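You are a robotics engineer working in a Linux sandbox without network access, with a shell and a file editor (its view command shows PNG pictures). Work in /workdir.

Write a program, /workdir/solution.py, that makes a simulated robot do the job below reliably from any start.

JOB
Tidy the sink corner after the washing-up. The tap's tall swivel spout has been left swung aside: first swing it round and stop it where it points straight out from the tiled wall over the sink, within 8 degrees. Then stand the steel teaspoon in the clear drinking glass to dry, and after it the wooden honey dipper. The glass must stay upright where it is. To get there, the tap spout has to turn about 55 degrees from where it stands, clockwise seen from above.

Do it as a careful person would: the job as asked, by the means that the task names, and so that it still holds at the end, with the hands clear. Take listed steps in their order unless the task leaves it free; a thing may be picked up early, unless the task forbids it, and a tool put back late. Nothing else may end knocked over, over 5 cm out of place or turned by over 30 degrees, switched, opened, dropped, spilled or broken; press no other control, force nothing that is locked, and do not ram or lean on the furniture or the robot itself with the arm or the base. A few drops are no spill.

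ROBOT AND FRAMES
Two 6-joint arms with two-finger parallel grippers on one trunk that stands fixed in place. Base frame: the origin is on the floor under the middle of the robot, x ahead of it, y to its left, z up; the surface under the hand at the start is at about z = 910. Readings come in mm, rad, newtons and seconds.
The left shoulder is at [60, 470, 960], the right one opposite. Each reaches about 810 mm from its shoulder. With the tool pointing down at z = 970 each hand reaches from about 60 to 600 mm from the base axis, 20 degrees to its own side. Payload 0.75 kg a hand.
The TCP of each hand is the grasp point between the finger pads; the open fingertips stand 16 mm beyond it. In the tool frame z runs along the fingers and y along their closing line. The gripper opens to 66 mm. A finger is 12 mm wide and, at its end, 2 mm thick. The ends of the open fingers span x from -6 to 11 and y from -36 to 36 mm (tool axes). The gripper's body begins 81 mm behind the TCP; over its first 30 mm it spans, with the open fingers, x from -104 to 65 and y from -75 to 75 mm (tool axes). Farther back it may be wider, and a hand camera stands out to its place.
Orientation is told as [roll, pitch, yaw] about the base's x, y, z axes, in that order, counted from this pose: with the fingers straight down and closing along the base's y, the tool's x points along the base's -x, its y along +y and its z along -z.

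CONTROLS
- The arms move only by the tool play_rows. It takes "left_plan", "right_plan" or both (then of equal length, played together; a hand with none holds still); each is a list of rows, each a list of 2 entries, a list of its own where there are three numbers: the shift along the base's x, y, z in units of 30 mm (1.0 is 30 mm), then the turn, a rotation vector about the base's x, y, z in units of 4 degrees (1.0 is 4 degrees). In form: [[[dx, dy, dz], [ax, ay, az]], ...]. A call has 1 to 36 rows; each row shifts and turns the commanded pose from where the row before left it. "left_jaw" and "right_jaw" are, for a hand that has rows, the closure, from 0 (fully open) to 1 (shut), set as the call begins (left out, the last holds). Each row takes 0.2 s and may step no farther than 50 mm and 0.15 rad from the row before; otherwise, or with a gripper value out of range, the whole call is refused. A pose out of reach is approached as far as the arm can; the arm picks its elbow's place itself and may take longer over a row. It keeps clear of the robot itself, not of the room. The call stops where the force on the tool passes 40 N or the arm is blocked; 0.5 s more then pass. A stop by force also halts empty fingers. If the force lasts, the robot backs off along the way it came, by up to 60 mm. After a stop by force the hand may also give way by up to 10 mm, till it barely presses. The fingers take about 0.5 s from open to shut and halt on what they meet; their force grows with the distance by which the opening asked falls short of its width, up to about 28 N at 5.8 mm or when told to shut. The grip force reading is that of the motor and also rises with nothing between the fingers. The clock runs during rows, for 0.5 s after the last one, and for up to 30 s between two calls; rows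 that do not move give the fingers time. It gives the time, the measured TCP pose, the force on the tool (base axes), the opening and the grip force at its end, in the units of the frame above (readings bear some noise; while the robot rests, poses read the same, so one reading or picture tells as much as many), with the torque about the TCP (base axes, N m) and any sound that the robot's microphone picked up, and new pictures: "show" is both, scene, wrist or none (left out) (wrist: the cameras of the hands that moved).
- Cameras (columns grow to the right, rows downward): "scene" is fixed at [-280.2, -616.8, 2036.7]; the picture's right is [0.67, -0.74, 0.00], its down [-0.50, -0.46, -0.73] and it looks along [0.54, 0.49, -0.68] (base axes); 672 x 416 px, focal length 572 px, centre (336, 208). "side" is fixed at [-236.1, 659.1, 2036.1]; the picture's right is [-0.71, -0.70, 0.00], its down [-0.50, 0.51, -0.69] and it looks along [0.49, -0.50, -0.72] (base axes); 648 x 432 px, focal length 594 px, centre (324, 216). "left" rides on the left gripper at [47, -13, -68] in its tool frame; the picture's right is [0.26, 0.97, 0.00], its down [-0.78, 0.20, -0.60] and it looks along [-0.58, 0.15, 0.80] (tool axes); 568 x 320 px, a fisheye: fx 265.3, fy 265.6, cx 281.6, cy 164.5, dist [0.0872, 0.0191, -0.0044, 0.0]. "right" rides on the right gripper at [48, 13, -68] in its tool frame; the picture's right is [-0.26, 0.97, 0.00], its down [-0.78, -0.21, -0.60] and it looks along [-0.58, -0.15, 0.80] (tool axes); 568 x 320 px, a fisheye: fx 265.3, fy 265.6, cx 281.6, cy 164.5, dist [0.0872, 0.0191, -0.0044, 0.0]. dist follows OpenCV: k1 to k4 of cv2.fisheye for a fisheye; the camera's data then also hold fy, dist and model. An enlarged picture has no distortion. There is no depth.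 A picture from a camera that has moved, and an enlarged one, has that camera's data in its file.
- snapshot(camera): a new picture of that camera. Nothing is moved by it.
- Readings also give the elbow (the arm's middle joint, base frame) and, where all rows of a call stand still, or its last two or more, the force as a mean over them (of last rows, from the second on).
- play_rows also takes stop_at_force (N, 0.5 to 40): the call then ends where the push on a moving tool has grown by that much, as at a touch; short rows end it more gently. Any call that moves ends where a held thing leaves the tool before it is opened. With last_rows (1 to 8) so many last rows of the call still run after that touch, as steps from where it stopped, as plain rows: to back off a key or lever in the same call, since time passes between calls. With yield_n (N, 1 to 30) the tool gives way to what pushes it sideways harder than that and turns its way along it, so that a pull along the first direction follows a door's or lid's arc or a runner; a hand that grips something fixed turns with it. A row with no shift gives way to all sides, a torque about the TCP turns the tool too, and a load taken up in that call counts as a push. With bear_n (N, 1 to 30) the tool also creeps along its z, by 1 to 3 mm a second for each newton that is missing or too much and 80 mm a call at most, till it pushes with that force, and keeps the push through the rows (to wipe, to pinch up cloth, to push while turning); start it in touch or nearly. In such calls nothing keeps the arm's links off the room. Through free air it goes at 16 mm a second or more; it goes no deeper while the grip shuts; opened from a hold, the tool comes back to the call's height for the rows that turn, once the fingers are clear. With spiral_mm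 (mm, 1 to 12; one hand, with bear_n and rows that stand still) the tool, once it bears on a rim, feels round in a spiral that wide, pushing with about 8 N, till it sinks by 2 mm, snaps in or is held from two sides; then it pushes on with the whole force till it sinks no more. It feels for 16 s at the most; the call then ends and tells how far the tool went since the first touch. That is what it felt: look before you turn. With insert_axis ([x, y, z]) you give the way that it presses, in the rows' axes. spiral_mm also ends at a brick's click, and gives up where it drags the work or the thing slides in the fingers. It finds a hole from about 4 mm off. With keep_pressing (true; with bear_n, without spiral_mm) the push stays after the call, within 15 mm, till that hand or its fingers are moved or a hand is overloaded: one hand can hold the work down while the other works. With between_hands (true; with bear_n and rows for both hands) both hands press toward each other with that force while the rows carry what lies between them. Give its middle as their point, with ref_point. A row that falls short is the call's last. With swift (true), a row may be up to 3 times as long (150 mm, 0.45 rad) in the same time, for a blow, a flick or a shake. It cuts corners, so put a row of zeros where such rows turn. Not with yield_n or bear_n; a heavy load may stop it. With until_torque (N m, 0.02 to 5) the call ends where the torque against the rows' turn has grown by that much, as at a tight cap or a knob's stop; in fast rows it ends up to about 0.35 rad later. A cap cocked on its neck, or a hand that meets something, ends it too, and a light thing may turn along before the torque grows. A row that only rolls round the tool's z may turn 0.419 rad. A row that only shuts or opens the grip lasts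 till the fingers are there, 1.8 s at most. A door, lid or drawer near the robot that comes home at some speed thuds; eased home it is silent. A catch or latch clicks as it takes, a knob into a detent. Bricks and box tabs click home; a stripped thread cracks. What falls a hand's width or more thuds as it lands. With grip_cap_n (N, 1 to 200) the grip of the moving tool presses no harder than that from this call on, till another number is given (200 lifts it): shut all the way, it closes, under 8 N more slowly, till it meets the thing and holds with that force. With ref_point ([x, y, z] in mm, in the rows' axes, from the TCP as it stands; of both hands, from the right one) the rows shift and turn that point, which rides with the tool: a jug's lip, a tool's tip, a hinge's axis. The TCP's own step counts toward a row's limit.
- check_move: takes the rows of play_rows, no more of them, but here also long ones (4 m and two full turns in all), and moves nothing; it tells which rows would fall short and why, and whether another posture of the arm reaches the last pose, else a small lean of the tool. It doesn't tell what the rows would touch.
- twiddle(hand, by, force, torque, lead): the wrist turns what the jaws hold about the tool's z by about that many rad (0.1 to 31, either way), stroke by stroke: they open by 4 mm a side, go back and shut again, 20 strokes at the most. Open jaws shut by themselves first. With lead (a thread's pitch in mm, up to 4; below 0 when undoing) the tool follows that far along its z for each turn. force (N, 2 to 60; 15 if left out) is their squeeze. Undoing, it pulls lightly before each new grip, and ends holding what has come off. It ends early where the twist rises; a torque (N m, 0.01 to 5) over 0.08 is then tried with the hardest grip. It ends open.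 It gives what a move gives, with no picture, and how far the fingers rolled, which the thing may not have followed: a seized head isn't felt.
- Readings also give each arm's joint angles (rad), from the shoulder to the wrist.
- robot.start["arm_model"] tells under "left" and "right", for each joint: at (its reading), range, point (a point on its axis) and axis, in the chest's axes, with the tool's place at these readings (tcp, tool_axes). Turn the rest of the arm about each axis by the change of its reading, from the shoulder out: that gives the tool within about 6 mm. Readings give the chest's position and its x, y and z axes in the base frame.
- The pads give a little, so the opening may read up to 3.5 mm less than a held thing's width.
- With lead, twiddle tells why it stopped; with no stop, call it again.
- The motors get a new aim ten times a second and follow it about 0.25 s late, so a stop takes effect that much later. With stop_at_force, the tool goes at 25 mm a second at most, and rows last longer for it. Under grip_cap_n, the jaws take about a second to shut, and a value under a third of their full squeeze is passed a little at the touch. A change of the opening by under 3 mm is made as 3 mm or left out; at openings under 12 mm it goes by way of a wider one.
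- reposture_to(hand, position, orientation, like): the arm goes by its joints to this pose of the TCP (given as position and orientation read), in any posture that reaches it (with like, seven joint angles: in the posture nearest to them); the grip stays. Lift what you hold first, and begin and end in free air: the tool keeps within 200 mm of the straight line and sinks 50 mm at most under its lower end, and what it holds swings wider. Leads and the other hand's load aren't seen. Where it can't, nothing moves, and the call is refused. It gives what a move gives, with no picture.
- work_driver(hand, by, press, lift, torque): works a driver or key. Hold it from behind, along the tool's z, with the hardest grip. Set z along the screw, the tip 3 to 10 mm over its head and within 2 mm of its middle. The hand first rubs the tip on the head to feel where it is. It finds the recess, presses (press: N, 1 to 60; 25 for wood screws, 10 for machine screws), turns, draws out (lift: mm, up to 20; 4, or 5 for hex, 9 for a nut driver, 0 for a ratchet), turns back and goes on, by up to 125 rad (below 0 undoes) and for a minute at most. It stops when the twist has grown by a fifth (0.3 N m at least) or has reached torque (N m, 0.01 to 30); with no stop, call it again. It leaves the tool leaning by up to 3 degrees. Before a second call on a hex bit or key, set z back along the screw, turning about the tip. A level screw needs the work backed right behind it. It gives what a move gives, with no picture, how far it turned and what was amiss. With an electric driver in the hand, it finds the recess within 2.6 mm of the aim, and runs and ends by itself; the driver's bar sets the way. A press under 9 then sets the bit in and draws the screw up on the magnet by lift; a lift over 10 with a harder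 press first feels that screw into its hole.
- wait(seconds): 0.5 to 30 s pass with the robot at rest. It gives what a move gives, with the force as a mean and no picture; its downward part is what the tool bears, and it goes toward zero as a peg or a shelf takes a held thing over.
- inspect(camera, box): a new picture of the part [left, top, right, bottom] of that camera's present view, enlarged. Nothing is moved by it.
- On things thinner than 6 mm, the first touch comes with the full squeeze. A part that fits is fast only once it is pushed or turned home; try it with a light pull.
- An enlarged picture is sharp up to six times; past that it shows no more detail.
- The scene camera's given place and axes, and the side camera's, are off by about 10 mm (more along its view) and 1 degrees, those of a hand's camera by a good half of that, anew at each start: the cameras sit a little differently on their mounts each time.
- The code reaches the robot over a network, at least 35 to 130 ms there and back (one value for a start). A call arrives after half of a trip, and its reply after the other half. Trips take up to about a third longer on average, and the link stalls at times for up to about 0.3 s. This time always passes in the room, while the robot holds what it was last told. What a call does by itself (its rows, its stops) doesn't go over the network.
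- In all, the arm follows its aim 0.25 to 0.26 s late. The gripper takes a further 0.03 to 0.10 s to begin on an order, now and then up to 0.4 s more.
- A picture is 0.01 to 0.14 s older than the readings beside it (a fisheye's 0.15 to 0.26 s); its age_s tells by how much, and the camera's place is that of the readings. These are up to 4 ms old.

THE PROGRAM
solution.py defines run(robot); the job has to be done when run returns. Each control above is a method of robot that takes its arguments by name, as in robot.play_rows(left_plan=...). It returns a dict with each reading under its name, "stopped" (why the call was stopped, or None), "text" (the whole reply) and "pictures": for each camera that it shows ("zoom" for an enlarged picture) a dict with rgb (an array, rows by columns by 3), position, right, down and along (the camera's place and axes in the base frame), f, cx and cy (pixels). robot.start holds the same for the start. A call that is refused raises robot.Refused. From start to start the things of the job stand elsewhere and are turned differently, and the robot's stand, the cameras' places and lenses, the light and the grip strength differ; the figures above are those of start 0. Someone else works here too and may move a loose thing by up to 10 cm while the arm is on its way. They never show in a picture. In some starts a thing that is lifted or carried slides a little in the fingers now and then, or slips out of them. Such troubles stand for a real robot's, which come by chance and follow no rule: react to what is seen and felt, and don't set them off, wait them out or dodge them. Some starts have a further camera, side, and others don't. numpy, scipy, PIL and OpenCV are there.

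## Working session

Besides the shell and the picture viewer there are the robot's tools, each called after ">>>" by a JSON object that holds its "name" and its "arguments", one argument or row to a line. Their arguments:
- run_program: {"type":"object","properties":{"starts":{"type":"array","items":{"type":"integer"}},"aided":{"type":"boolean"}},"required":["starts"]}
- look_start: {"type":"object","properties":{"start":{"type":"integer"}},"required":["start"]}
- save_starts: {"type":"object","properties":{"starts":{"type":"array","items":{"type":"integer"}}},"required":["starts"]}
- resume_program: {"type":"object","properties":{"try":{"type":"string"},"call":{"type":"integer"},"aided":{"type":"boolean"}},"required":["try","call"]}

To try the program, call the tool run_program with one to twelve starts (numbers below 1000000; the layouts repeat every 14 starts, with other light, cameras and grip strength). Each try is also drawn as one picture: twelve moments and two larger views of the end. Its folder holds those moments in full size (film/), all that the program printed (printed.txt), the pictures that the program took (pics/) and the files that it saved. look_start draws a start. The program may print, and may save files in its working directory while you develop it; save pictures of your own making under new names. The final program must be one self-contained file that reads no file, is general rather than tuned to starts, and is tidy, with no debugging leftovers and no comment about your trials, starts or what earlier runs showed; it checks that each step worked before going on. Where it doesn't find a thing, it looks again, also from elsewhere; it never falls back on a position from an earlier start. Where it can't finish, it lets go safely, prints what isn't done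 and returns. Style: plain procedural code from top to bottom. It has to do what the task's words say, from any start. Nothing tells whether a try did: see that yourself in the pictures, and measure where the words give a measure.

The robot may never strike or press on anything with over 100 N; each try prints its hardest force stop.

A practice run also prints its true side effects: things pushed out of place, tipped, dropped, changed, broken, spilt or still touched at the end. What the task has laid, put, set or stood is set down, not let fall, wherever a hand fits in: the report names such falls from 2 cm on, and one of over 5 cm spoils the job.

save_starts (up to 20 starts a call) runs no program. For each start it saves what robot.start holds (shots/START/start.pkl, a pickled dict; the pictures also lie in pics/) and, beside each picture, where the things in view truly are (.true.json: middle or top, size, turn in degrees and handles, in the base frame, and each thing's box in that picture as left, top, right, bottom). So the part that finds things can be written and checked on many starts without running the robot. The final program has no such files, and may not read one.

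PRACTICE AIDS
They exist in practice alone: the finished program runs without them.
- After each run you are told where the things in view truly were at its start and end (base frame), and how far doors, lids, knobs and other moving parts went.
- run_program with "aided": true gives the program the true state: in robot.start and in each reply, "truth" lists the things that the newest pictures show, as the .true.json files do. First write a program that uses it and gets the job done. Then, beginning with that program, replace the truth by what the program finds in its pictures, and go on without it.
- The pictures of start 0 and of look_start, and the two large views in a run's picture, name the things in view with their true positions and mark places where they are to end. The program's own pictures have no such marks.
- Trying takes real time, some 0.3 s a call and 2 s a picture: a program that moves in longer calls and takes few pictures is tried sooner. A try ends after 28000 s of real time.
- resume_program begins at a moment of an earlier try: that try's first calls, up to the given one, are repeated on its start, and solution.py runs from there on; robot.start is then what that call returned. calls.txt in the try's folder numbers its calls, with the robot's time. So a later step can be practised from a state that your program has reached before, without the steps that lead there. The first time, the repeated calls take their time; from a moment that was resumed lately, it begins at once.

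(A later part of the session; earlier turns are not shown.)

View /workdir/pics/m.png

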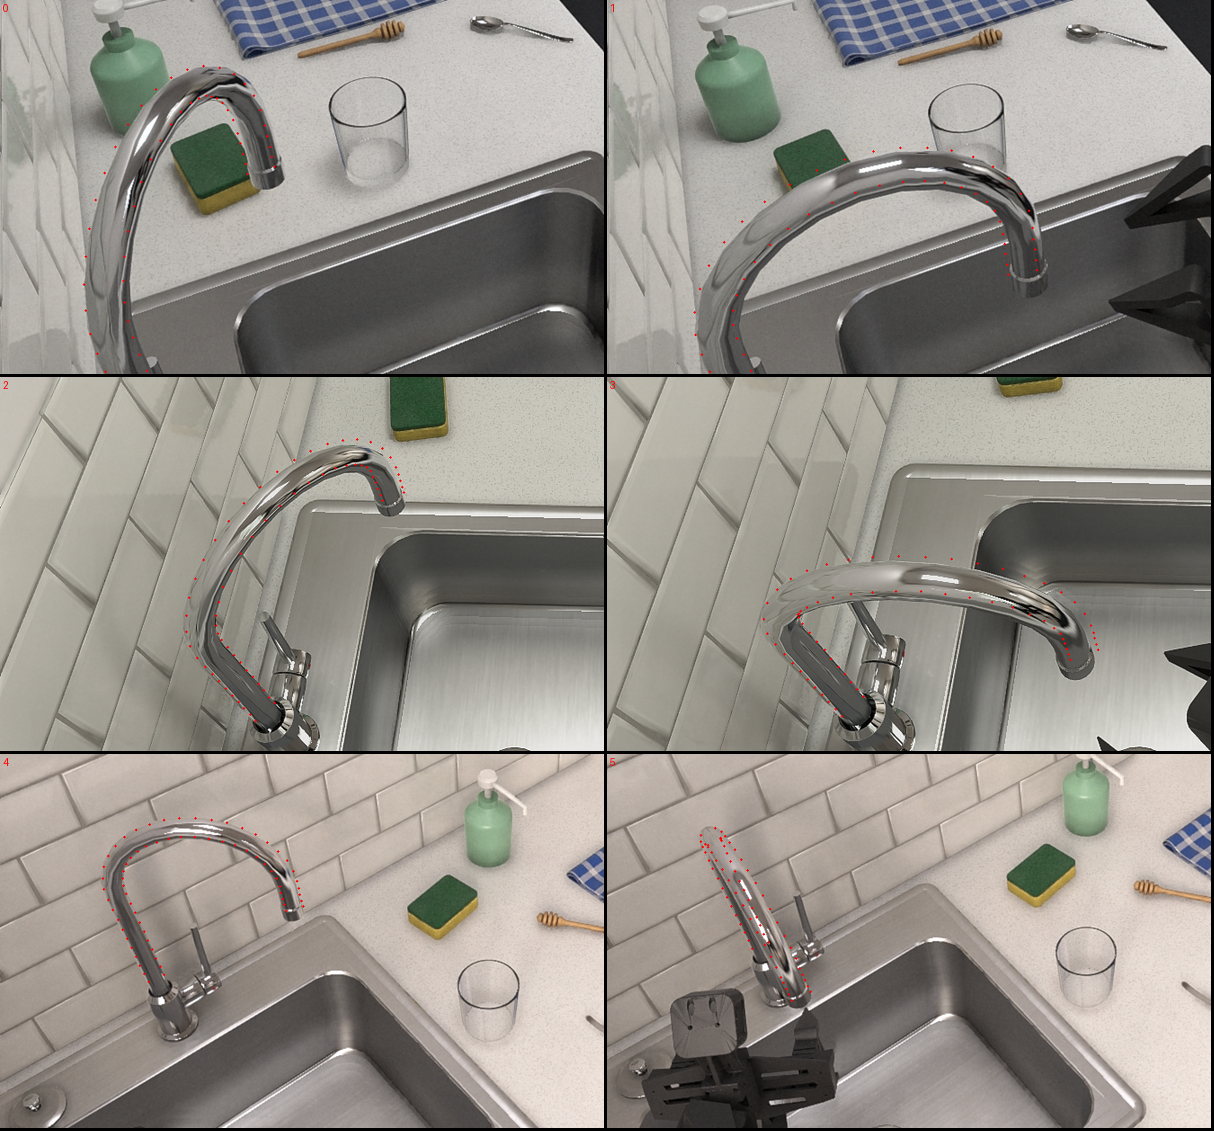

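```bash
cd /workdir && ls -la . src dev | head -100 && cat src/a_base.py src/b_const.py
```

```text
.:
total 64
drwxr-xr-x  8 agent agent  4096 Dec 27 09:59 .
drwxr-xr-x 22 root  root   4096 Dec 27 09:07 ..
drwxr-xr-x  2 agent agent  4096 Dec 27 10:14 dev
drwxr-xr-x  2 agent agent  4096 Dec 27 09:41 pics
drwxr-xr-x 16 agent agent  4096 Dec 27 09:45 runs
drwxr-xr-x 36 agent agent  4096 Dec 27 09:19 shots
-rw-r--r--  1 agent agent 25981 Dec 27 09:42 solution.py
drwxr-xr-x  2 agent agent  4096 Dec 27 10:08 src
drwxr-xr-x  3 agent agent  4096 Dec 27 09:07 start0
-rw-r--r--  1 agent agent  1397 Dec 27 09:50 tools.py

dev:
total 116
drwxr-xr-x 2 agent agent 4096 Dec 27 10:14 .
drwxr-xr-x 8 agent agent 4096 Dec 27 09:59 ..
-rw-r--r-- 1 agent agent 3562 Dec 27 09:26 base.py
-rw-r--r-- 1 agent agent 1537 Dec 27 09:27 e1.py
-rw-r--r-- 1 agent agent 7090 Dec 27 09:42 e2.py
-rw-r--r-- 1 agent agent 1246 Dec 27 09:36 exp_common.py
-rw-r--r-- 1 agent agent 1550 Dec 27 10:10 lib.py
-rw-r--r-- 1 agent agent 6244 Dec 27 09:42 move.py
-rw-r--r-- 1 agent agent 7839 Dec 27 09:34 plan.py
-rw-r--r-- 1 agent agent  857 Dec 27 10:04 t_col.py
-rw-r--r-- 1 agent agent 1877 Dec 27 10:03 t_feat.py
-rw-r--r-- 1 agent agent  783 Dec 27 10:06 t_gshape.py
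-rw-r--r-- 1 agent agent  896 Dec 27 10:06 t_hand.py
-rw-r--r-- 1 agent agent 1676 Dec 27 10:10 t_held.py
-rw-r--r-- 1 agent agent 1680 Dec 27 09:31 t_hull.py
-rw-r--r-- 1 agent agent  662 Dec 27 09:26 t_ik.py
-rw-r--r-- 1 agent agent  542 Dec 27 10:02 t_lay.py
-rw-r--r-- 1 agent agent 1373 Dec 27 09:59 t_lying.py
-rw-r--r-- 1 agent agent 1186 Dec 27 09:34 t_plan.py
-rw-r--r-- 1 agent agent 1549 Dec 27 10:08 t_scene.py
-rw-r--r-- 1 agent agent 1001 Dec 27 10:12 t_shape.py
-rw-r--r-- 1 agent agent 1004 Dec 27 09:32 t_tap.py
-rw-r--r-- 1 agent agent 1742 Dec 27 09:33 t_tap2.py
-rw-r--r-- 1 agent agent 1374 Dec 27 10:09 t_tap3.py
-rw-r--r-- 1 agent agent 1337 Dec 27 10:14 t_tap4.py
-rw-r--r-- 1 agent agent 2243 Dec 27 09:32 vis0.py

src:
total 32
drwxr-xr-x 2 agent agent  4096 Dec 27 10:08 .
drwxr-xr-x 8 agent agent  4096 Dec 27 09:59 ..
-rw-r--r-- 1 agent agent  3562 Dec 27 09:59 a_base.py
-rw-r--r-- 1 agent agent  2089 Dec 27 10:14 b_const.py
-rw-r--r-- 1 agent agent 12900 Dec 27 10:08 c_vision.py
import numpy as np
import cv2
from scipy.spatial.transform import Rotation as Rot

UP = np.array([0.0, 0.0, 1.0])
DOWN_POSE = np.diag([-1.0, 1.0, -1.0])
ACTIVE = [0, 1, 3, 4, 5, 6]
S = {}


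def unit(v):
    return np.asarray(v, float) / (np.linalg.norm(v, axis=-1, keepdims=True) + 1e-12)


def flat(angle):
    return np.stack([np.cos(angle), np.sin(angle), np.zeros_like(angle)], -1)


def turn(vector):
    return Rot.from_rotvec(vector).as_matrix()


def wrap(angle):
    return (angle + np.pi) % (2 * np.pi) - np.pi


def tool_axes(heading, lean):
    """Tool axes with the fingers leaning from straight down toward the heading."""
    return turn(UP * heading) @ turn([0, -lean, 0]) @ DOWN_POSE


def read_arm(start, hand):
    model = start["arm_model"][hand]
    chest, axes = np.array(start["chest position"]), np.array(start["chest axes"]).T
    return {"at": np.array(model["at"])[ACTIVE], "range": np.array(model["range"])[ACTIVE],
            "point": np.array(model["point"])[ACTIVE] @ axes.T + chest,
            "axis": unit(np.array(model["axis"])[ACTIVE] @ axes.T),
            "tcp": axes @ model["tcp"] + chest,
            "tool": Rot.from_matrix(axes @ np.array(model["tool_axes"]).T).as_matrix()}


def forward(hand, q):
    """TCP, tool axes, elbow and wrist for rows of joint angles."""
    arm = S["arm"][hand]
    q = np.atleast_2d(q)
    R, t = np.tile(np.eye(3), (len(q), 1, 1)), np.zeros((len(q), 3))
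    points = []
    for k in range(6):
        points.append(R @ arm["point"][k] + t)
        R = R @ turn((q[:, k] - arm["at"][k])[:, None] * arm["axis"][k])
        t = points[k] - R @ arm["point"][k]
    return R @ arm["tcp"] + t, R @ arm["tool"], points[2], points[4]


def inverse(hand, p, R, flip=1):
    """Elbow-up joint angles for rows of poses, and the spare reach in mm."""
    arm = S["arm"][hand]
    p, R = np.atleast_2d(p), np.reshape(R, (-1, 3, 3))
    shoulder, elbow, wrist = arm["point"][[1, 2, 4]]
    upper, fore = elbow - shoulder, wrist - elbow
    a, b = np.linalg.norm(upper), np.linalg.norm(fore)
    w = p - R[:, :, 2] * np.linalg.norm(arm["tcp"] - wrist) - shoulder
    reach = np.linalg.norm(w, axis=1)
    yaw = np.arctan2(w[:, 1], w[:, 0])
    lift = np.arcsin(w[:, 2] / reach) + np.arccos(np.clip((a * a + reach ** 2 - b * b) / (2 * a * reach), -1, 1))
    bend = np.arccos(np.clip((reach ** 2 - a * a - b * b) / (2 * a * b), -1, 1))
    out = flat(np.arctan2(fore[1], fore[0]))
    lift0, slope0 = np.arctan2(upper[2], upper @ out), np.arctan2(fore[2], fore @ out)
    frame = turn(yaw[:, None] * UP) @ turn((bend - lift)[:, None] * [0, 1.0, 0])
    M = frame.transpose(0, 2, 1) @ R @ np.array([[0, 0, -1.0], [0, 1, 0], [1, 0, 0]])
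    pitch = flip * np.arccos(np.clip(M[:, 0, 0], -1, 1))
    roll = np.arctan2(flip * M[:, 1, 0], -flip * M[:, 2, 0])
    spin = np.arctan2(flip * M[:, 0, 1], flip * M[:, 0, 2])
    sign = np.sign([arm["axis"][0, 2], arm["axis"][3] @ fore, arm["axis"][5] @ arm["tool"][:, 2]])
    q = np.stack([sign[0] * yaw, arm["at"][1] + lift0 - lift, arm["at"][2] + bend - lift0 + slope0,
                  sign[1] * roll, pitch, sign[2] * spin], 1)
    return q, a + b - reach


def pose(hand):
    reading = S["last"]
    return (np.array(reading[hand + "_position"], float),
            Rot.from_euler("xyz", reading[hand + "_orientation"]).as_matrix() @ DOWN_POSE)


def joints(hand):
    return np.array(S["last"][hand + "_joint angles"])[ACTIVE]


def setup(robot):
    S.update(robot=robot, last=robot.start, arm={h: read_arm(robot.start, h) for h in ("left", "right")})

COUNTER = 910.0
SPOON, DIPPER = "teaspoon", "honey dipper"
LENGTH, NECK = 140.0, 94.0
STUB = {SPOON: 42.0, DIPPER: 30.0}
# Along each thing from the end of its handle: distance, height over the counter, half width, half thickness.
SHAPES = {
    SPOON: np.array([(3, 2.3, 3.5, 1), (9, 1.6, 4.2, 1), (18, 1, 4.3, 1), (30, 2.2, 4.2, 1), (42, 4, 3.8, 1),
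                     (54, 6, 3.2, 1), (66, 8, 2.6, 1.1), (78, 10.3, 2.1, 1.2), (91, 12, 2, 1.3),
                     (97, 10, 6.5, 2.5), (102, 8.5, 10.8, 4), (109, 7.5, 13.4, 4.8), (116, 7, 14.1, 5),
                     (124, 7, 13, 4.6), (131, 7.3, 10.3, 3.5), (138, 8, 5, 1.6)]),
    DIPPER: np.array([(s, 3.6 + 0.07 * s, r, r) for s, r in
                      ((3, 3), (9, 4), (18, 4.1), (30, 4.1), (42, 4), (54, 3.9), (66, 3.8), (78, 3.7), (91, 3.6),
                       (98, 5.2), (104.5, 7.3), (111.5, 11), (119, 12), (126.5, 11), (134.5, 7.3), (138.5, 4))])}
# Places round a lying thing where the counter should be bare: along, across, height.
HALO = np.array([(-5, 0, 2), (-9, 0, 2), (-13, 0, 2), (149, 0, 8)] +
                [(s, side * w, z) for side in (-1, 1) for s, w, z in
                 ((10, 15, 1), (40, 15, 3), (70, 15, 7), (85, 18, 9), (105, 25, 7), (128, 25, 7))], float)
CAP = np.array([(1.2, -2.5, 3), (0.2, -1, 3), (0.2, 1, 3), (1.2, 2.5, 3)])
GLASS_RADIUS, GLASS_HEIGHT, GLASS_FLOOR, GLASS_TAPER = 39.2, 92.0, 5.0, 0.045
TAP_BEND, TAP_TUBE, TAP_FOOT, TAP_SHOULDER, TAP_GRIP, TAP_MOUTH = 95.0, 10.0, 95.0, 255.0, 236.0, 213.0
OTHER = {"left": "right", "right": "left"}


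def tap_spine(foot, swing):
    """Centre line of the spout, from its foot on the counter and the heading in which it points."""
    t = np.linspace(0, np.pi, 21)
    out = np.r_[np.zeros(9), TAP_BEND * (1 - np.cos(t)), np.full(4, 2 * TAP_BEND)]
    high = np.r_[np.linspace(TAP_FOOT + 10, TAP_SHOULDER, 10)[:-1], TAP_SHOULDER + TAP_BEND * np.sin(t),
                 np.linspace(TAP_SHOULDER, TAP_MOUTH, 5)[1:]]
    return np.asarray(foot)[..., None, :] + out[:, None] * flat(np.asarray(swing))[..., None, :] + high[:, None] * UP
```

```bash
cd /workdir && cat src/c_vision.py
```

```text
def project(cam, p):
    d = (p - cam["position"]) @ np.array([cam["right"], cam["down"], cam["along"]]).T
    return d[..., :2] * (cam["f"] / np.maximum(d[..., 2:], 1.0)) + [cam["cx"], cam["cy"]]


def back_project(cam, uv, height):
    uv = (np.asarray(uv, float) - [cam["cx"], cam["cy"]]) / cam["f"]
    ray = uv @ np.array([cam["right"], cam["down"]]) + cam["along"]
    return cam["position"] + ray * (height - cam["position"][2]) / np.minimum(ray[..., 2:], -0.05)


def sample(image, uv):
    points = uv.reshape(-1, 2).astype(np.float32)
    rows = np.pad(points, ((0, -len(points) % 1024), (0, 0))).reshape(-1, 1024, 2)
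    values = cv2.remap(image, rows, None, cv2.INTER_LINEAR, borderMode=cv2.BORDER_CONSTANT)
    return values.reshape(-1, image.shape[2])[:len(points)].reshape(*uv.shape[:-1], -1)


def develop(picture):
    """The picture's camera, its white-balanced colours and its layers: edge direction (two), edge strength, wood, not bare."""
    cam = {key: np.array(picture[key], float) for key in ("position", "right", "down", "along", "f", "cx", "cy")}
    rgb = cv2.GaussianBlur(picture["rgb"].astype(np.float32), (0, 0), 0.9)
    grey = rgb.mean(2)
    white = np.median(rgb[grey >= np.percentile(grey, 65)], 0)
    colour = rgb / white
    shade = np.log(colour + 0.1)
    gx, gy = cv2.Sobel(shade, -1, 1, 0), cv2.Sobel(shade, -1, 0, 1)
    power = (gx * gx + gy * gy).mean(2)
    scale = power + 9 * np.median(power[grey >= np.median(grey)]) + 0.01
    red, green, blue = np.moveaxis(np.log(colour + 0.03), 2, 0)
    wood = np.clip((red - blue - 0.17) / 0.2, 0, 1) * np.clip((red - green - 0.06) / 0.08, 0, 1) * (colour[..., 0] > 0.15)
    tint = np.ptp([red, green, blue], axis=0)
    covered = np.clip(np.max([power / scale, (tint - 0.15) / 0.2, (0.5 - colour.mean(2)) / 0.2], 0), 0, 1)
    layers = np.dstack([(gx * gx - gy * gy).mean(2) / scale, 2 * (gx * gy).mean(2) / scale, power / scale, wood, covered])
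    return dict(cam, colour=colour, layers={0: layers.astype(np.float32)})


def layers_at(cam, points, blur):
    """Picture places of the points and the layers there, blurred by about that many mm."""
    pixels = blur * cam["f"] / np.linalg.norm(points.reshape(-1, 3)[::7].mean(0) - cam["position"])
    level = max(1, int(round(2 * np.log2(max(pixels, 0.5)))) + 2)
    if level not in cam["layers"]:
        cam["layers"][level] = cv2.GaussianBlur(cam["layers"][0], (0, 0), 2 ** (level / 2 - 1))
    uv = project(cam, points)
    return uv, sample(cam["layers"][level], uv)


def support(cam, curves, blur):
    """For each point of the curves, how clearly an edge of the picture runs along them, from -1 to 1."""
    uv, layers = layers_at(cam, curves, blur)
    t = unit(np.gradient(uv, axis=-2))
    return layers[..., 0] * (t[..., 1] ** 2 - t[..., 0] ** 2) - 2 * layers[..., 1] * t[..., 0] * t[..., 1]


def outline(cam, spine, radius, across=None, thickness=None):
    """The two sides of a round or flattened rod as the camera sees them."""
    side = unit(np.cross(np.gradient(spine, axis=-2), spine - cam["position"]))
    if across is not None:
        share = (side * across[:, None]).sum(-1) ** 2
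        radius = np.sqrt(share * radius ** 2 + (1 - share) * thickness ** 2)
    side = side * np.asarray(radius)[..., None]
    return np.stack([spine + side, spine - side], -3)


def search(score, seeds, steps, blur, keep=6):
    """The best row of parameters and its score: the best seeds are refined on ever sharper layers."""
    values = np.concatenate([score(seeds[k:k + 6000], blur) for k in range(0, len(seeds), 6000)])
    rows = []
    while len(rows) < keep and np.isfinite(values.max()):
        rows.append(seeds[np.argmax(values)])
        values[(np.abs(seeds - rows[-1]) <= 2.5 * np.array(steps)).all(1)] = -np.inf
    rows = np.array(rows)
    moves = lattice(*[(0, -step, step) for step in steps])
    for size in (0.7, 0.7, 0.5, 0.35, 0.35, 0.25, 0.18, 0.12):
        near = rows[:, None] + size * moves
        values = score(near.reshape(-1, len(steps)), size * blur).reshape(len(rows), -1)
        rows = near[np.arange(len(rows)), values.argmax(1)]
    best = values.max(1).argmax()
    return rows[best], values[best].max()


def lattice(*axes):
    return np.stack(np.meshgrid(*axes, indexing="ij"), -1).reshape(-1, len(axes)).astype(float)


def span(middle, reach, step):
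    return middle + step * np.arange(-(reach // step), reach // step + 1)


def thing_spine(name, origin, along, normal):
    """Centre line of a thing whose handle ends over the origin, on a plane with that normal."""
    shape = SHAPES[name]
    return origin[:, None] + shape[:, :1] * along[:, None] + shape[:, 1:2] * normal[:, None]


def thing_match(cam, name, origin, along, normal, blur):
    """How well the handle and the head of the thing show at rows of poses."""
    shape = SHAPES[name]
    spine, across = thing_spine(name, origin, along, normal), unit(np.cross(normal, along))
    edges = support(cam, outline(cam, spine, shape[:, 2], across, shape[:, 3]), blur).mean(1)
    inside = layers_at(cam, spine, blur)[1]
    match = 0.5 * edges + 0.5 * inside[..., 3] if name == DIPPER else edges - inside[..., 3]
    head = shape[:, 0] > NECK
    if name == SPOON:
        crosswise = inside[:, head, 2] - support(cam, spine[:, head], blur)
        match[:, head] = 0.6 * match[:, head] + 0.6 * np.minimum(crosswise, 0.7)
    return match[:, ~head].mean(1), match[:, head].mean(1)


def find_lying(cam, name, xs, ys, headings, close=False):
    """The thing lying on the counter with its grip point among the xs and ys; close up, only its handle counts."""
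    def score(rows, blur):
        ahead = flat(rows[:, 2])
        along, across = ahead * rows[:, 3:], np.cross(UP, ahead)
        origin = np.c_[rows[:, :2], np.full(len(rows), COUNTER)] - STUB[name] * along
        handle, head = thing_match(cam, name, origin, along, np.broadcast_to(UP, along.shape), blur)
        halo, cap = [origin[:, None] + m[:, :1] * along[:, None] + m[:, 1:2] * across[:, None] + m[:, 2:] * UP for m in (HALO, CAP)]
        clutter = layers_at(cam, halo, blur)[1][..., 3 if name == DIPPER else 4].mean(1)
        both = handle if close else 0.5 * np.minimum(handle, head) + 0.25 * (handle + head)
        return 0.85 * both + 0.15 * support(cam, cap, blur).mean(1) - 0.5 * clutter - (rows[:, 3] - 1) ** 2

    step = xs[1] - xs[0]
    steps = [step, step, headings[1] - headings[0], 0.06]
    (x, y, heading, _), sure = search(score, lattice(xs, ys, headings, [1]), steps, step / 2)
    return {"name": name, "point": np.array([x, y, COUNTER]), "heading": heading, "sure": sure}


def glass_match(cam, rim, axis, blur):
    """How well the glass shows with the middle of its rim and its axis at these rows."""
    toward = unit(np.cross(axis, np.cross(cam["position"] - rim, axis)))
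    side = np.cross(axis, toward)
    angle = np.linspace(0, 2 * np.pi, 32, endpoint=False)[:, None]
    ring = np.cos(angle) * toward[:, None] + np.sin(angle) * side[:, None]
    depth = np.linspace(12, 80, 5)
    walls = outline(cam, rim[:, None] - depth[:, None] * axis[:, None], GLASS_RADIUS - GLASS_TAPER * depth)
    return (0.7 * support(cam, rim[:, None] + GLASS_RADIUS * ring, blur).mean(1)
            + 0.3 * support(cam, walls, blur).mean((1, 2)))


def find_glass(cam, xs, ys):
    """The foot of the upright glass among the xs and ys, and how sure that is."""
    def score(rows, blur):
        rim = np.c_[rows, np.full(len(rows), COUNTER + GLASS_HEIGHT)]
        return glass_match(cam, rim, np.broadcast_to(UP, rim.shape), blur)

    step = xs[1] - xs[0]
    row, sure = search(score, lattice(xs, ys), [step, step], step / 2)
    return np.r_[row, COUNTER], sure


def aligned(cam, glass, reach):
    """The camera, shifted and turned so that it sees the glass where that is believed to stand, and how sure that is."""
    rim = glass + GLASS_HEIGHT * UP
    sight = unit(rim - cam["position"])
    side = unit(np.cross(UP, sight))
    frame = np.array([side, np.cross(sight, side), sight])
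    far = np.linalg.norm(rim - cam["position"]) > 800

    def score(rows, blur):
        axis = unit(UP + np.c_[rows[:, 3:], np.zeros(len(rows))])
        doubt = (rows[:, 2] / 200) ** 2 + (rows[:, 3:] ** 2).sum(1) * (20 if far else 1)
        return glass_match(cam, rim + rows[:, :3] @ frame, axis, blur) - doubt

    seeds = lattice(span(0, reach, 4), span(0, reach, 4), [0] if far else span(0, 40, 20), [0], [0])
    row, sure = search(score, seeds, [4, 4, 12, 0.05, 0.05], 3, keep=4)
    seen, upright = rim + row[:3] @ frame, turn(np.cross(unit(UP + np.r_[row[3:], 0]), UP))
    moved = {key: upright @ cam[key] for key in ("right", "down", "along")}
    return dict(cam, position=rim + upright @ (cam["position"] - seen), **moved), seen - rim, sure


def find_facing(cam):
    """The heading toward the wall, from the straight edges of the counter and the sink."""
    offsets, lengths = np.meshgrid(span(0, 330, 3), span(0, 300, 25), indexing="ij")

    def score(rows, blur):
        total = 0
        for heading in (rows[:, 0], rows[:, 0] + np.pi / 2):
            lines = (np.array([520, 50, COUNTER]) + lengths[..., None] * flat(heading)[:, None, None]
                     + offsets[..., None] * flat(heading + np.pi / 2)[:, None, None])
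            total = total + (np.maximum(support(cam, lines, blur).mean(2), 0) ** 3).sum(1)
        return total

    return search(score, lattice(span(0, 0.5, 0.015)), [0.015], 3, keep=2)[0][0]


def tap_match(cam, foot, swing, blur):
    """How well the part of the spout that is in the picture shows, at rows of feet and headings."""
    curves = outline(cam, tap_spine(foot, swing), TAP_TUBE)
    uv = project(cam, curves)
    in_view = ((uv > 0) & (uv < cam["colour"].shape[1::-1])).all(-1).sum((1, 2))
    return support(cam, curves, blur).sum((1, 2)) / np.maximum(0.7 * in_view + 0.3 * curves[0, ..., 0].size, 30)


def find_tap(cam, xs, ys, swings):
    """The spout's foot among the xs and ys, its heading, and how sure that is."""
    def score(rows, blur):
        return tap_match(cam, np.c_[rows[:, :2], np.full(len(rows), COUNTER)], rows[:, 2], blur)

    step = xs[1] - xs[0]
    row, sure = search(score, lattice(xs, ys, swings), [step, step, 0.06], step / 2)
    return np.r_[row[:2], COUNTER], row[2], sure


def find_mouth(cams, mouth, swing, reach):
    """The point at which to grip the spout, from pictures of a hand near it, and how sure that is."""
    def score(rows, blur):
        heading = swing + rows[:, 3]
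        foot = mouth + rows[:, :3] - 2 * TAP_BEND * flat(heading) - TAP_GRIP * UP
        lip = foot + 2 * TAP_BEND * flat(heading) + TAP_MOUTH * UP
        total = -(rows[:, 3] / 0.7) ** 2 - (rows[:, :3] ** 2).sum(1) / (6 * reach) ** 2
        for cam in cams:
            end = lip[:, None] + np.array([-6, 0, 6])[:, None] * unit(np.cross(UP, lip - cam["position"]))[:, None]
            total = total + (tap_match(cam, foot, heading, blur) + 0.1 * support(cam, end, blur + 1).mean(1)) / len(cams)
        return total

    step = reach / 9
    row, sure = search(score, lattice(*[span(0, reach, step)] * 3, [0]), [step, step, step, 0.04], step / 2)
    return mouth + row[:3], sure


def find_held(cams, load, p, R):
    """The true place of the grip, the direction of the held thing and its length beyond the grip, and how sure each camera is."""
    name = load["name"]
    depth = np.linspace(2, 42, 6)[:, None]
    fingers = np.array([np.hstack([sx * (5.3 + 0.29 * depth), sy * (5.5 + 0.16 * depth), 16 - depth])
                        for sx in (-1, 1) for sy in (-1, 1)]) @ R.T

    def placed(rows):
        spin = turn(rows[:, 4:5] * R[:, 1] + rows[:, 5:6] * (R @ load["normal"]))
        return p + rows[:, :3] + R @ load["grip"], spin @ (R @ load["along"]), spin @ (R @ load["normal"])

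    def matches(rows, blur):
        grip, along, normal = placed(rows)
        origin = grip - rows[:, 3:4] * along - np.interp(rows[:, 3], *SHAPES[name][:, :2].T)[:, None] * normal
        values = []
        for cam in cams:
            handle, head = thing_match(cam, name, origin, along, normal, blur)
            edges = support(cam, (p + rows[:, :3])[:, None, None] + fingers, blur).mean(2).reshape(-1, 2, 2).max(2).mean(1)
            values.append(0.3 * handle + 0.45 * head + 0.25 * edges)
        return np.array(values)

    def score(rows, blur):
        doubt = (((rows - [0, 0, 0, load["stub"], 0, 0]) / [220, 220, 130, 90, 1.5, 0.6]) ** 2).sum(1)
        return matches(rows, blur).sum(0) - doubt

    seeds = lattice(span(0, 42, 6), span(0, 42, 6), span(0, 24, 6), [load["stub"]], span(0, 0.36, 0.12), [0])
    row = search(score, seeds, [6, 6, 6, 6, 0.08, 0.04], 3.5, keep=4)[0]
    grip, along, normal = [a[0] for a in placed(row[None])]
    return {"grip": grip, "along": along, "normal": normal, "stub": row[3], "sure": matches(row[None], 0.5)[:, 0]}
```

```bash
cd /workdir && cat dev/plan.py dev/move.py
```

```text
COUNTER = 910.0
LENGTH = 140.0
STUB = 20.0
GLASS_RADIUS, GLASS_HEIGHT, GLASS_FLOOR = 39.0, 92.0, 12.0
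TAP_BEND, TAP_TUBE, TAP_FOOT, TAP_SHOULDER, TAP_GRIP, TAP_MOUTH = 95.0, 10.0, 95.0, 255.0, 236.0, 213.0
PICK_WIDTH = 40.0
OTHER = {"left": "right", "right": "left"}


def tap_spine(foot, swing):
    """Centre line of the spout, from its foot on the counter and the heading in which it points."""
    t = np.linspace(0, np.pi, 25)
    out = np.r_[np.zeros(12), TAP_BEND * (1 - np.cos(t)), np.full(4, 2 * TAP_BEND)]
    high = np.r_[np.linspace(TAP_FOOT + 10, TAP_SHOULDER, 13)[:-1], TAP_SHOULDER + TAP_BEND * np.sin(t),
                 np.linspace(TAP_SHOULDER, TAP_MOUTH, 5)[1:]]
    return np.asarray(foot)[..., None, :] + out[:, None] * flat(np.asarray(swing))[..., None, :] + high[:, None] * UP


def arm_balls(hand, q, width, load=None):
    """Spheres that cover the arm, the hand and its load; the first four are the fingertips."""
    p, R, elbow, wrist = forward(hand, q)
    y = width / 2
    balls = [(2, s * (y + dy), z, r) for dy, z, r in ((1, 10, 7), (3, -8, 12)) for s in (-1, 1)]
    balls += [(0, s * dy, z, r) for s in (-1, 1) for dy, z, r in
              ((y + 6, -28, 19), (y + 9, -50, 27), (y + 12, -76, 22), (55, -96, 27), (28, -102, 30))]
    balls += [(0, 0, z, 36) for z in (-115, -145, -175, -200)]
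    balls += [(52, 13 if hand == "right" else -13, -76, 17), (-82, 0, -110, 33), (-45, 0, -130, 20)]
    if load is not None:
        balls += [(*(load["grip"] + t * (load["tip"] - load["grip"])), r) for t, r in ((0.3, 6), (0.55, 8), (0.73, 14), (0.9, 14))]
    balls = np.array(balls, float)
    shoulder = S["arm"][hand]["point"][1]
    links = [wrist + t * (elbow - wrist) for t in np.linspace(0.15, 1, 6)] + [elbow + t * (shoulder - elbow) for t in (0.25, 0.5)]
    centres = np.concatenate([p[:, None] + balls[:, :3] @ R.transpose(0, 2, 1), np.stack(links, 1)], 1)
    return centres, np.r_[balls[:, 3], np.full(len(links), 38.0)]


def clearance(hand, q, width, load=None, touch=False, skip=()):
    """Least gap in mm between the arm and the room, for rows of joint angles."""
    centres, radii = arm_balls(hand, q, width, load)
    gap = centres[..., 2] - COUNTER
    if touch:
        gap[:, :8] += 30
    gap = np.minimum(gap, S["wall"] - centres @ flat(S["facing"]))
    for name, posts in S["posts"].items():
        for x, y, radius, top in () if name in skip else posts:
            side, above = np.hypot(centres[..., 0] - x, centres[..., 1] - y) - radius, centres[..., 2] - top
            gap = np.minimum(gap, np.hypot(np.maximum(side, 0), np.maximum(above, 0)) + np.minimum(np.maximum(side, above), 0))
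    others, sizes = arm_balls(OTHER[hand], joints(OTHER[hand]), 66)
    spheres = [] if "arm" in skip else list(zip(others[0], sizes + 10))
    if "tap" not in skip:
        spheres += [(point, TAP_TUBE + 15) for point in tap_spine(*S["tap"])[::2]]
    for point, size in spheres:
        gap = np.minimum(gap, np.linalg.norm(centres - point, axis=-1) - size)
    return (gap - radii).min(1)


def posture(hand, p, R):
    """Joint angles for rows of poses and a cost that is infinite where the arm has no room to correct."""
    q, spare = inverse(hand, p, R)
    limits = S["arm"][hand]["range"]
    room = np.minimum(q - limits[:, 0], limits[:, 1] - q).min(1)
    cost = shortfall(spare, 45, 12) + shortfall(room, 0.4, 0.1) + shortfall(q[:, 4], 0.55, 0.22)
    return q, cost + 0.15 * q[:, 3] ** 2


def shortfall(value, good, least):
    return np.where(value < least, np.inf, 2 * np.clip((good - value) / (good - least), 0, 1) ** 2)


def grip_axes(normal, along, tilt, side):
    """Tool axes on a thing that points along, with the fingers tilted from its normal toward its tip."""
    c, s = np.cos(tilt)[..., None], np.sin(tilt)[..., None]
    z = c * normal + s * along
    x = np.asarray(side)[..., None] * (c * along - s * normal)
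    return np.stack([x, np.cross(z, x), z], -1)


def grid(*axes):
    return [a.ravel() for a in np.meshgrid(*axes, indexing="ij")]


def within_reach(hand, p, R):
    """The points p, drawn level toward the shoulder where the arm would be stretched."""
    p = np.array(p, float, ndmin=2)
    inward = unit((S["arm"][hand]["point"][1] - p) * [1, 1, 0])
    return p + inward * np.clip(1.1 * (20 - inverse(hand, p, R)[1]), 0, 40)[:, None]


def pick_poses(point, heading, tilt, side, roll):
    along = flat(np.broadcast_to(heading, tilt.shape))
    normal = -np.cos(roll)[:, None] * UP + np.sin(roll)[:, None] * np.cross(UP, along)
    R = grip_axes(normal, along, tilt, side)
    return point - 16 * R[:, :, 2] + (5 * np.abs(np.sin(tilt)) + 6 * np.abs(np.sin(roll)))[:, None] * UP, R


def pick_costs(hand, p, R, name):
    q, cost = posture(hand, p, R)
    above, cost_above = posture(hand, within_reach(hand, p + 70 * UP, R), R)
    cost = cost + np.where(np.isfinite(cost_above) & (np.abs(above - q).max(1) < 1), 0, np.inf)
    gap = clearance(hand, q, PICK_WIDTH, touch=True, skip=(name, "arm"))
    return q, cost + 1.5 * shortfall(gap, 28, 9)


def held_shape(tilt, side, stub=STUB):
    """Grip point and tip of the held thing, in the tool's frame."""
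    along = np.array([side * np.cos(tilt), 0, np.sin(tilt)])
    normal = np.array([-side * np.sin(tilt), 0, np.cos(tilt)])
    grip = np.array([0, 0, 12 + 5 * abs(np.tan(tilt))])
    return {"grip": grip, "tip": grip + (LENGTH - stub) * along - 6 * normal, "tilt": tilt, "side": side}


def stand_poses(glass, load, heading, lean, aside=0.0):
    """Tool axes, and the TCP with the tip over the rim and on the floor of the glass."""
    ahead = flat(heading)
    c, s = np.cos(lean)[:, None], np.sin(lean)[:, None]
    R = grip_axes(c * ahead - s * UP, -c * UP - s * ahead, np.full(len(lean), load["tilt"]), np.full(len(lean), load["side"]))
    tip = R @ load["tip"]
    over = glass + (GLASS_HEIGHT + 22) * UP - tip
    low = glass + (GLASS_FLOOR + 3) * UP - 36 * s / c * ahead + aside - tip
    return R, over, low


def stand_costs(hand, glass, load):
    out = glass - S["arm"][hand]["point"][1]
    off, lean = grid(np.radians(np.arange(-80, 81, 8.0)), np.radians(np.arange(-12, 25, 6.0)))
    heading = np.arctan2(out[1], out[0]) + off
    R, over, low = stand_poses(glass, load, heading, lean)
    q_over, cost_over = posture(hand, over, R)
    q_low, cost_low = posture(hand, low, R)
    cost = np.maximum(cost_over, cost_low) + np.where(np.abs(q_over - q_low).max(1) < 1.1, 0, np.inf)
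    cost += ((lean - np.radians(18)) / np.radians(22)) ** 2 + 0.3 * off ** 2
    fine = np.isfinite(cost)
    if fine.any():
        cost[fine] += 1.5 * shortfall(clearance(hand, q_low[fine], 30, skip=("arm", load["name"])), 24, 8)
    return heading, lean, q_over, cost


def plan_direct(thing, glass):
    """The cheapest way to take the thing by its handle and stand it in the glass, or None."""
    point = thing["end"] + STUB * flat(thing["heading"])
    tilt, side, roll = grid(np.radians(np.arange(-10, 36, 5.0)), [-1.0, 1.0], [0.0])
    best = None
    for hand in OTHER:
        p, R = pick_poses(point, thing["heading"], tilt, side, roll)
        q, cost = pick_costs(hand, p, R, thing["name"])
        cost += ((tilt - np.radians(15)) / np.radians(25)) ** 2
        for k in np.flatnonzero(np.isfinite(cost)):
            load = dict(held_shape(tilt[k], side[k]), name=thing["name"])
            heading, lean, q_over, more = stand_costs(hand, glass, load)
            more = more + 0.1 * np.abs(q_over - q[k]).sum(1)
            j = np.argmin(more)
            if np.isfinite(more[j]) and (best is None or cost[k] + more[j] < best["cost"]):
                best = {"cost": cost[k] + more[j], "hand": hand, "tilt": tilt[k], "side": side[k], "roll": 0.0, "stub": STUB,
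                        "heading": heading[j], "lean": lean[j], "q": q[k], "q2": q_over[j]}
    return best


class Trouble(Exception):
    pass


def call(name, **args):
    reply = getattr(S["robot"], name)(**args)
    if "left_position" in reply:
        S["last"] = reply
    return reply


def play(hand, p, R, **args):
    """Play the steps between the given poses; returns why the arm stopped, if it did."""
    shifts = np.diff(p, axis=0) / 30
    turns = Rot.from_matrix(R[1:] @ R[:-1].transpose(0, 2, 1)).as_rotvec() / np.radians(4)
    rows = [[a.tolist(), b.tolist()] for a, b in zip(shifts, turns)]
    for k in range(0, len(rows), 36):
        stopped = call("play_rows", **{hand + "_plan": rows[k:k + 36]}, **args)["stopped"]
        if stopped:
            return stopped
    return None


def eased(n):
    t = np.linspace(0, 1, n + 1)
    return 0.5 * t + 0.25 * (1 - np.cos(np.pi * t))


def shift(hand, by, spin=(0, 0, 0), step=15.0, **args):
    n = int(max(1, np.ceil(np.linalg.norm(by) / step), np.ceil(np.linalg.norm(spin) / 0.07)))
    t = eased(n)[:, None]
    return play(hand, t * by, turn(t * spin), **args)


def slide(hand, p, R=None, within=3.0, tries=3, step=15.0):
    """Go straight to a pose, and make up for what the soft joints leave over."""
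    for _ in range(tries):
        here, axes = pose(hand)
        spin = np.zeros(3) if R is None else Rot.from_matrix(R @ axes.T).as_rotvec()
        if np.linalg.norm(p - here) < within and np.linalg.norm(spin) < 0.035:
            break
        stopped = shift(hand, p - here, spin, step)
        if stopped:
            raise Trouble("the %s arm was stopped: %s" % (hand, stopped))


def jaws(hand, width, rows=3, **args):
    call("play_rows", **{hand + "_plan": [[[0, 0, 0], [0, 0, 0]]] * rows, hand + "_jaw": float(1 - width / 66)}, **args)


def route(hand, goal, load):
    """Joint angles to pass on the way to the goal, as directly as the room allows."""
    start, width = joints(hand), S["last"][hand + "_width"]
    ends = np.array([start, goal])
    need = min(25, clearance(hand, ends, width, load, skip=(load["name"],) if load else ()).min() - 2)
    p, R = forward(hand, ends)[:2]
    inward = unit((S["arm"][hand]["point"][1] - p) * [1, 1, 0])
    vias = [[None], [None]]
    for k in (0, 1):
        for up, back in ((50, 20), (100, 50), (0, 80), (150, 110), (60, 170)):
            q, cost = posture(hand, within_reach(hand, p[k] + up * UP + back * inward[k], R[k]), R[k])
            if np.isfinite(cost[0]) and np.abs(q[0] - ends[k]).max() < 1.3:
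                vias[k].append(q[0])
    ways = [np.array([q for q in (start, a, b, goal) if q is not None]) for a in vias[0] for b in vias[1]]
    ways.sort(key=lambda way: np.abs(np.diff(way[:, :3], axis=0)).sum())
    best = None
    for way in ways:
        q = np.concatenate([np.linspace(a, b, 25) for a, b in zip(way, way[1:])])
        gap = clearance(hand, q, width, load, skip=(load["name"],) if load else ()).min()
        if gap >= need:
            return way
        if best is None or gap > best[0]:
            best = gap, way
    if best[0] < min(need, 8):
        raise Trouble("no clear way for the %s arm" % hand)
    return best[1]


def travel(hand, p, R, load=None):
    """Go to a pose by the joints, clear of the room."""
    goal = inverse(hand, p, R)[0][0]
    way = route(hand, goal, load)
    q = [way[0][None]]
    for a, b in zip(way, way[1:]):
        tcp, axes = forward(hand, np.linspace(a, b, 21))[:2]
        longest = np.linalg.norm(np.diff(tcp, axis=0), axis=1).max() / (24 if load else 34)
        widest = Rot.from_matrix(axes[1:] @ axes[:-1].transpose(0, 2, 1)).magnitude().max() / 0.1
        n = int(np.ceil(max(20 * longest, 20 * widest, np.abs(b - a).max() / 0.14, 1)))
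        q.append(a + eased(n)[1:, None] * (b - a))
    stopped = play(hand, *forward(hand, np.concatenate(q))[:2])
    if stopped:
        raise Trouble("the %s arm was stopped: %s" % (hand, stopped))
    if np.linalg.norm(pose(hand)[0] - p) > 45:
        raise Trouble("the %s arm did not get where it was sent" % hand)
    slide(hand, p, R, within=6, tries=1)


def view_poses(hand, target, heading, dip, distance, angle):
    """Poses from which the hand camera has the target between the fingers, at the angle from the tool's z."""
    R = turn(heading[:, None] * UP) @ turn((dip + angle - np.pi / 2)[:, None] * [0, 1.0, 0]) @ DOWN_POSE
    sight = np.cos(dip)[:, None] * flat(heading) - np.sin(dip)[:, None] * UP
    return target - distance[:, None] * sight - R @ [47.0, 0, -68.0], R


def plan_watch(hand, glass, busy, across, dips=(34, 42, 50)):
    """A pose for the free hand from which it sees the glass from the side, clear of the busy arm's postures."""
    out = glass - S["arm"][hand]["point"][1]
    off, dip, distance = grid(np.radians(np.arange(-45, 46, 9.0)), np.radians(dips), np.arange(270.0, 460, 30))
    heading = np.arctan2(out[1], out[0]) + off
    p, R = view_poses(hand, glass + 105 * UP, heading, dip, distance, np.radians(26))
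    q, cost = posture(hand, p, R)
    cost += shortfall(clearance(hand, q, 66, skip=("arm",)), 45, 22)
    mine, my_sizes = arm_balls(hand, q, 66)
    theirs, their_sizes = arm_balls(OTHER[hand], busy, 66)
    gap = np.full(len(q), np.inf)
    for point, size in zip(theirs.reshape(-1, 3), np.tile(their_sizes, len(busy))):
        gap = np.minimum(gap, (np.linalg.norm(mine - point, axis=-1) - my_sizes).min(1) - size)
    cost += shortfall(gap, 80, 45) + (distance - 270) / 120 + ((dip - np.radians(np.mean(dips))) / 0.25) ** 2
    cost += ((np.abs(wrap(heading - across)) - np.radians(100)) / np.radians(35)) ** 2
    k = np.argmin(cost)
    if not np.isfinite(cost[k]):
        raise Trouble("no place from which to watch the glass")
    return p[k], R[k]


def touch_down(hand, expected):
    """Lower the fingertips until they stop following, and ease off; returns the TCP's height there."""
    heights = [pose(hand)[0][2]]
    while heights[-1] > expected - 22:
        if shift(hand, -3 * UP):
            break
        heights.append(pose(hand)[0][2])
        if len(heights) > 2 and heights[-3] - heights[-1] < 1.2 and heights[-1] < expected + 16:
            shift(hand, 3 * UP)
            return heights[-1]
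        if len(heights) > 24:
            break
    raise Trouble("the fingers did not find the counter")
```

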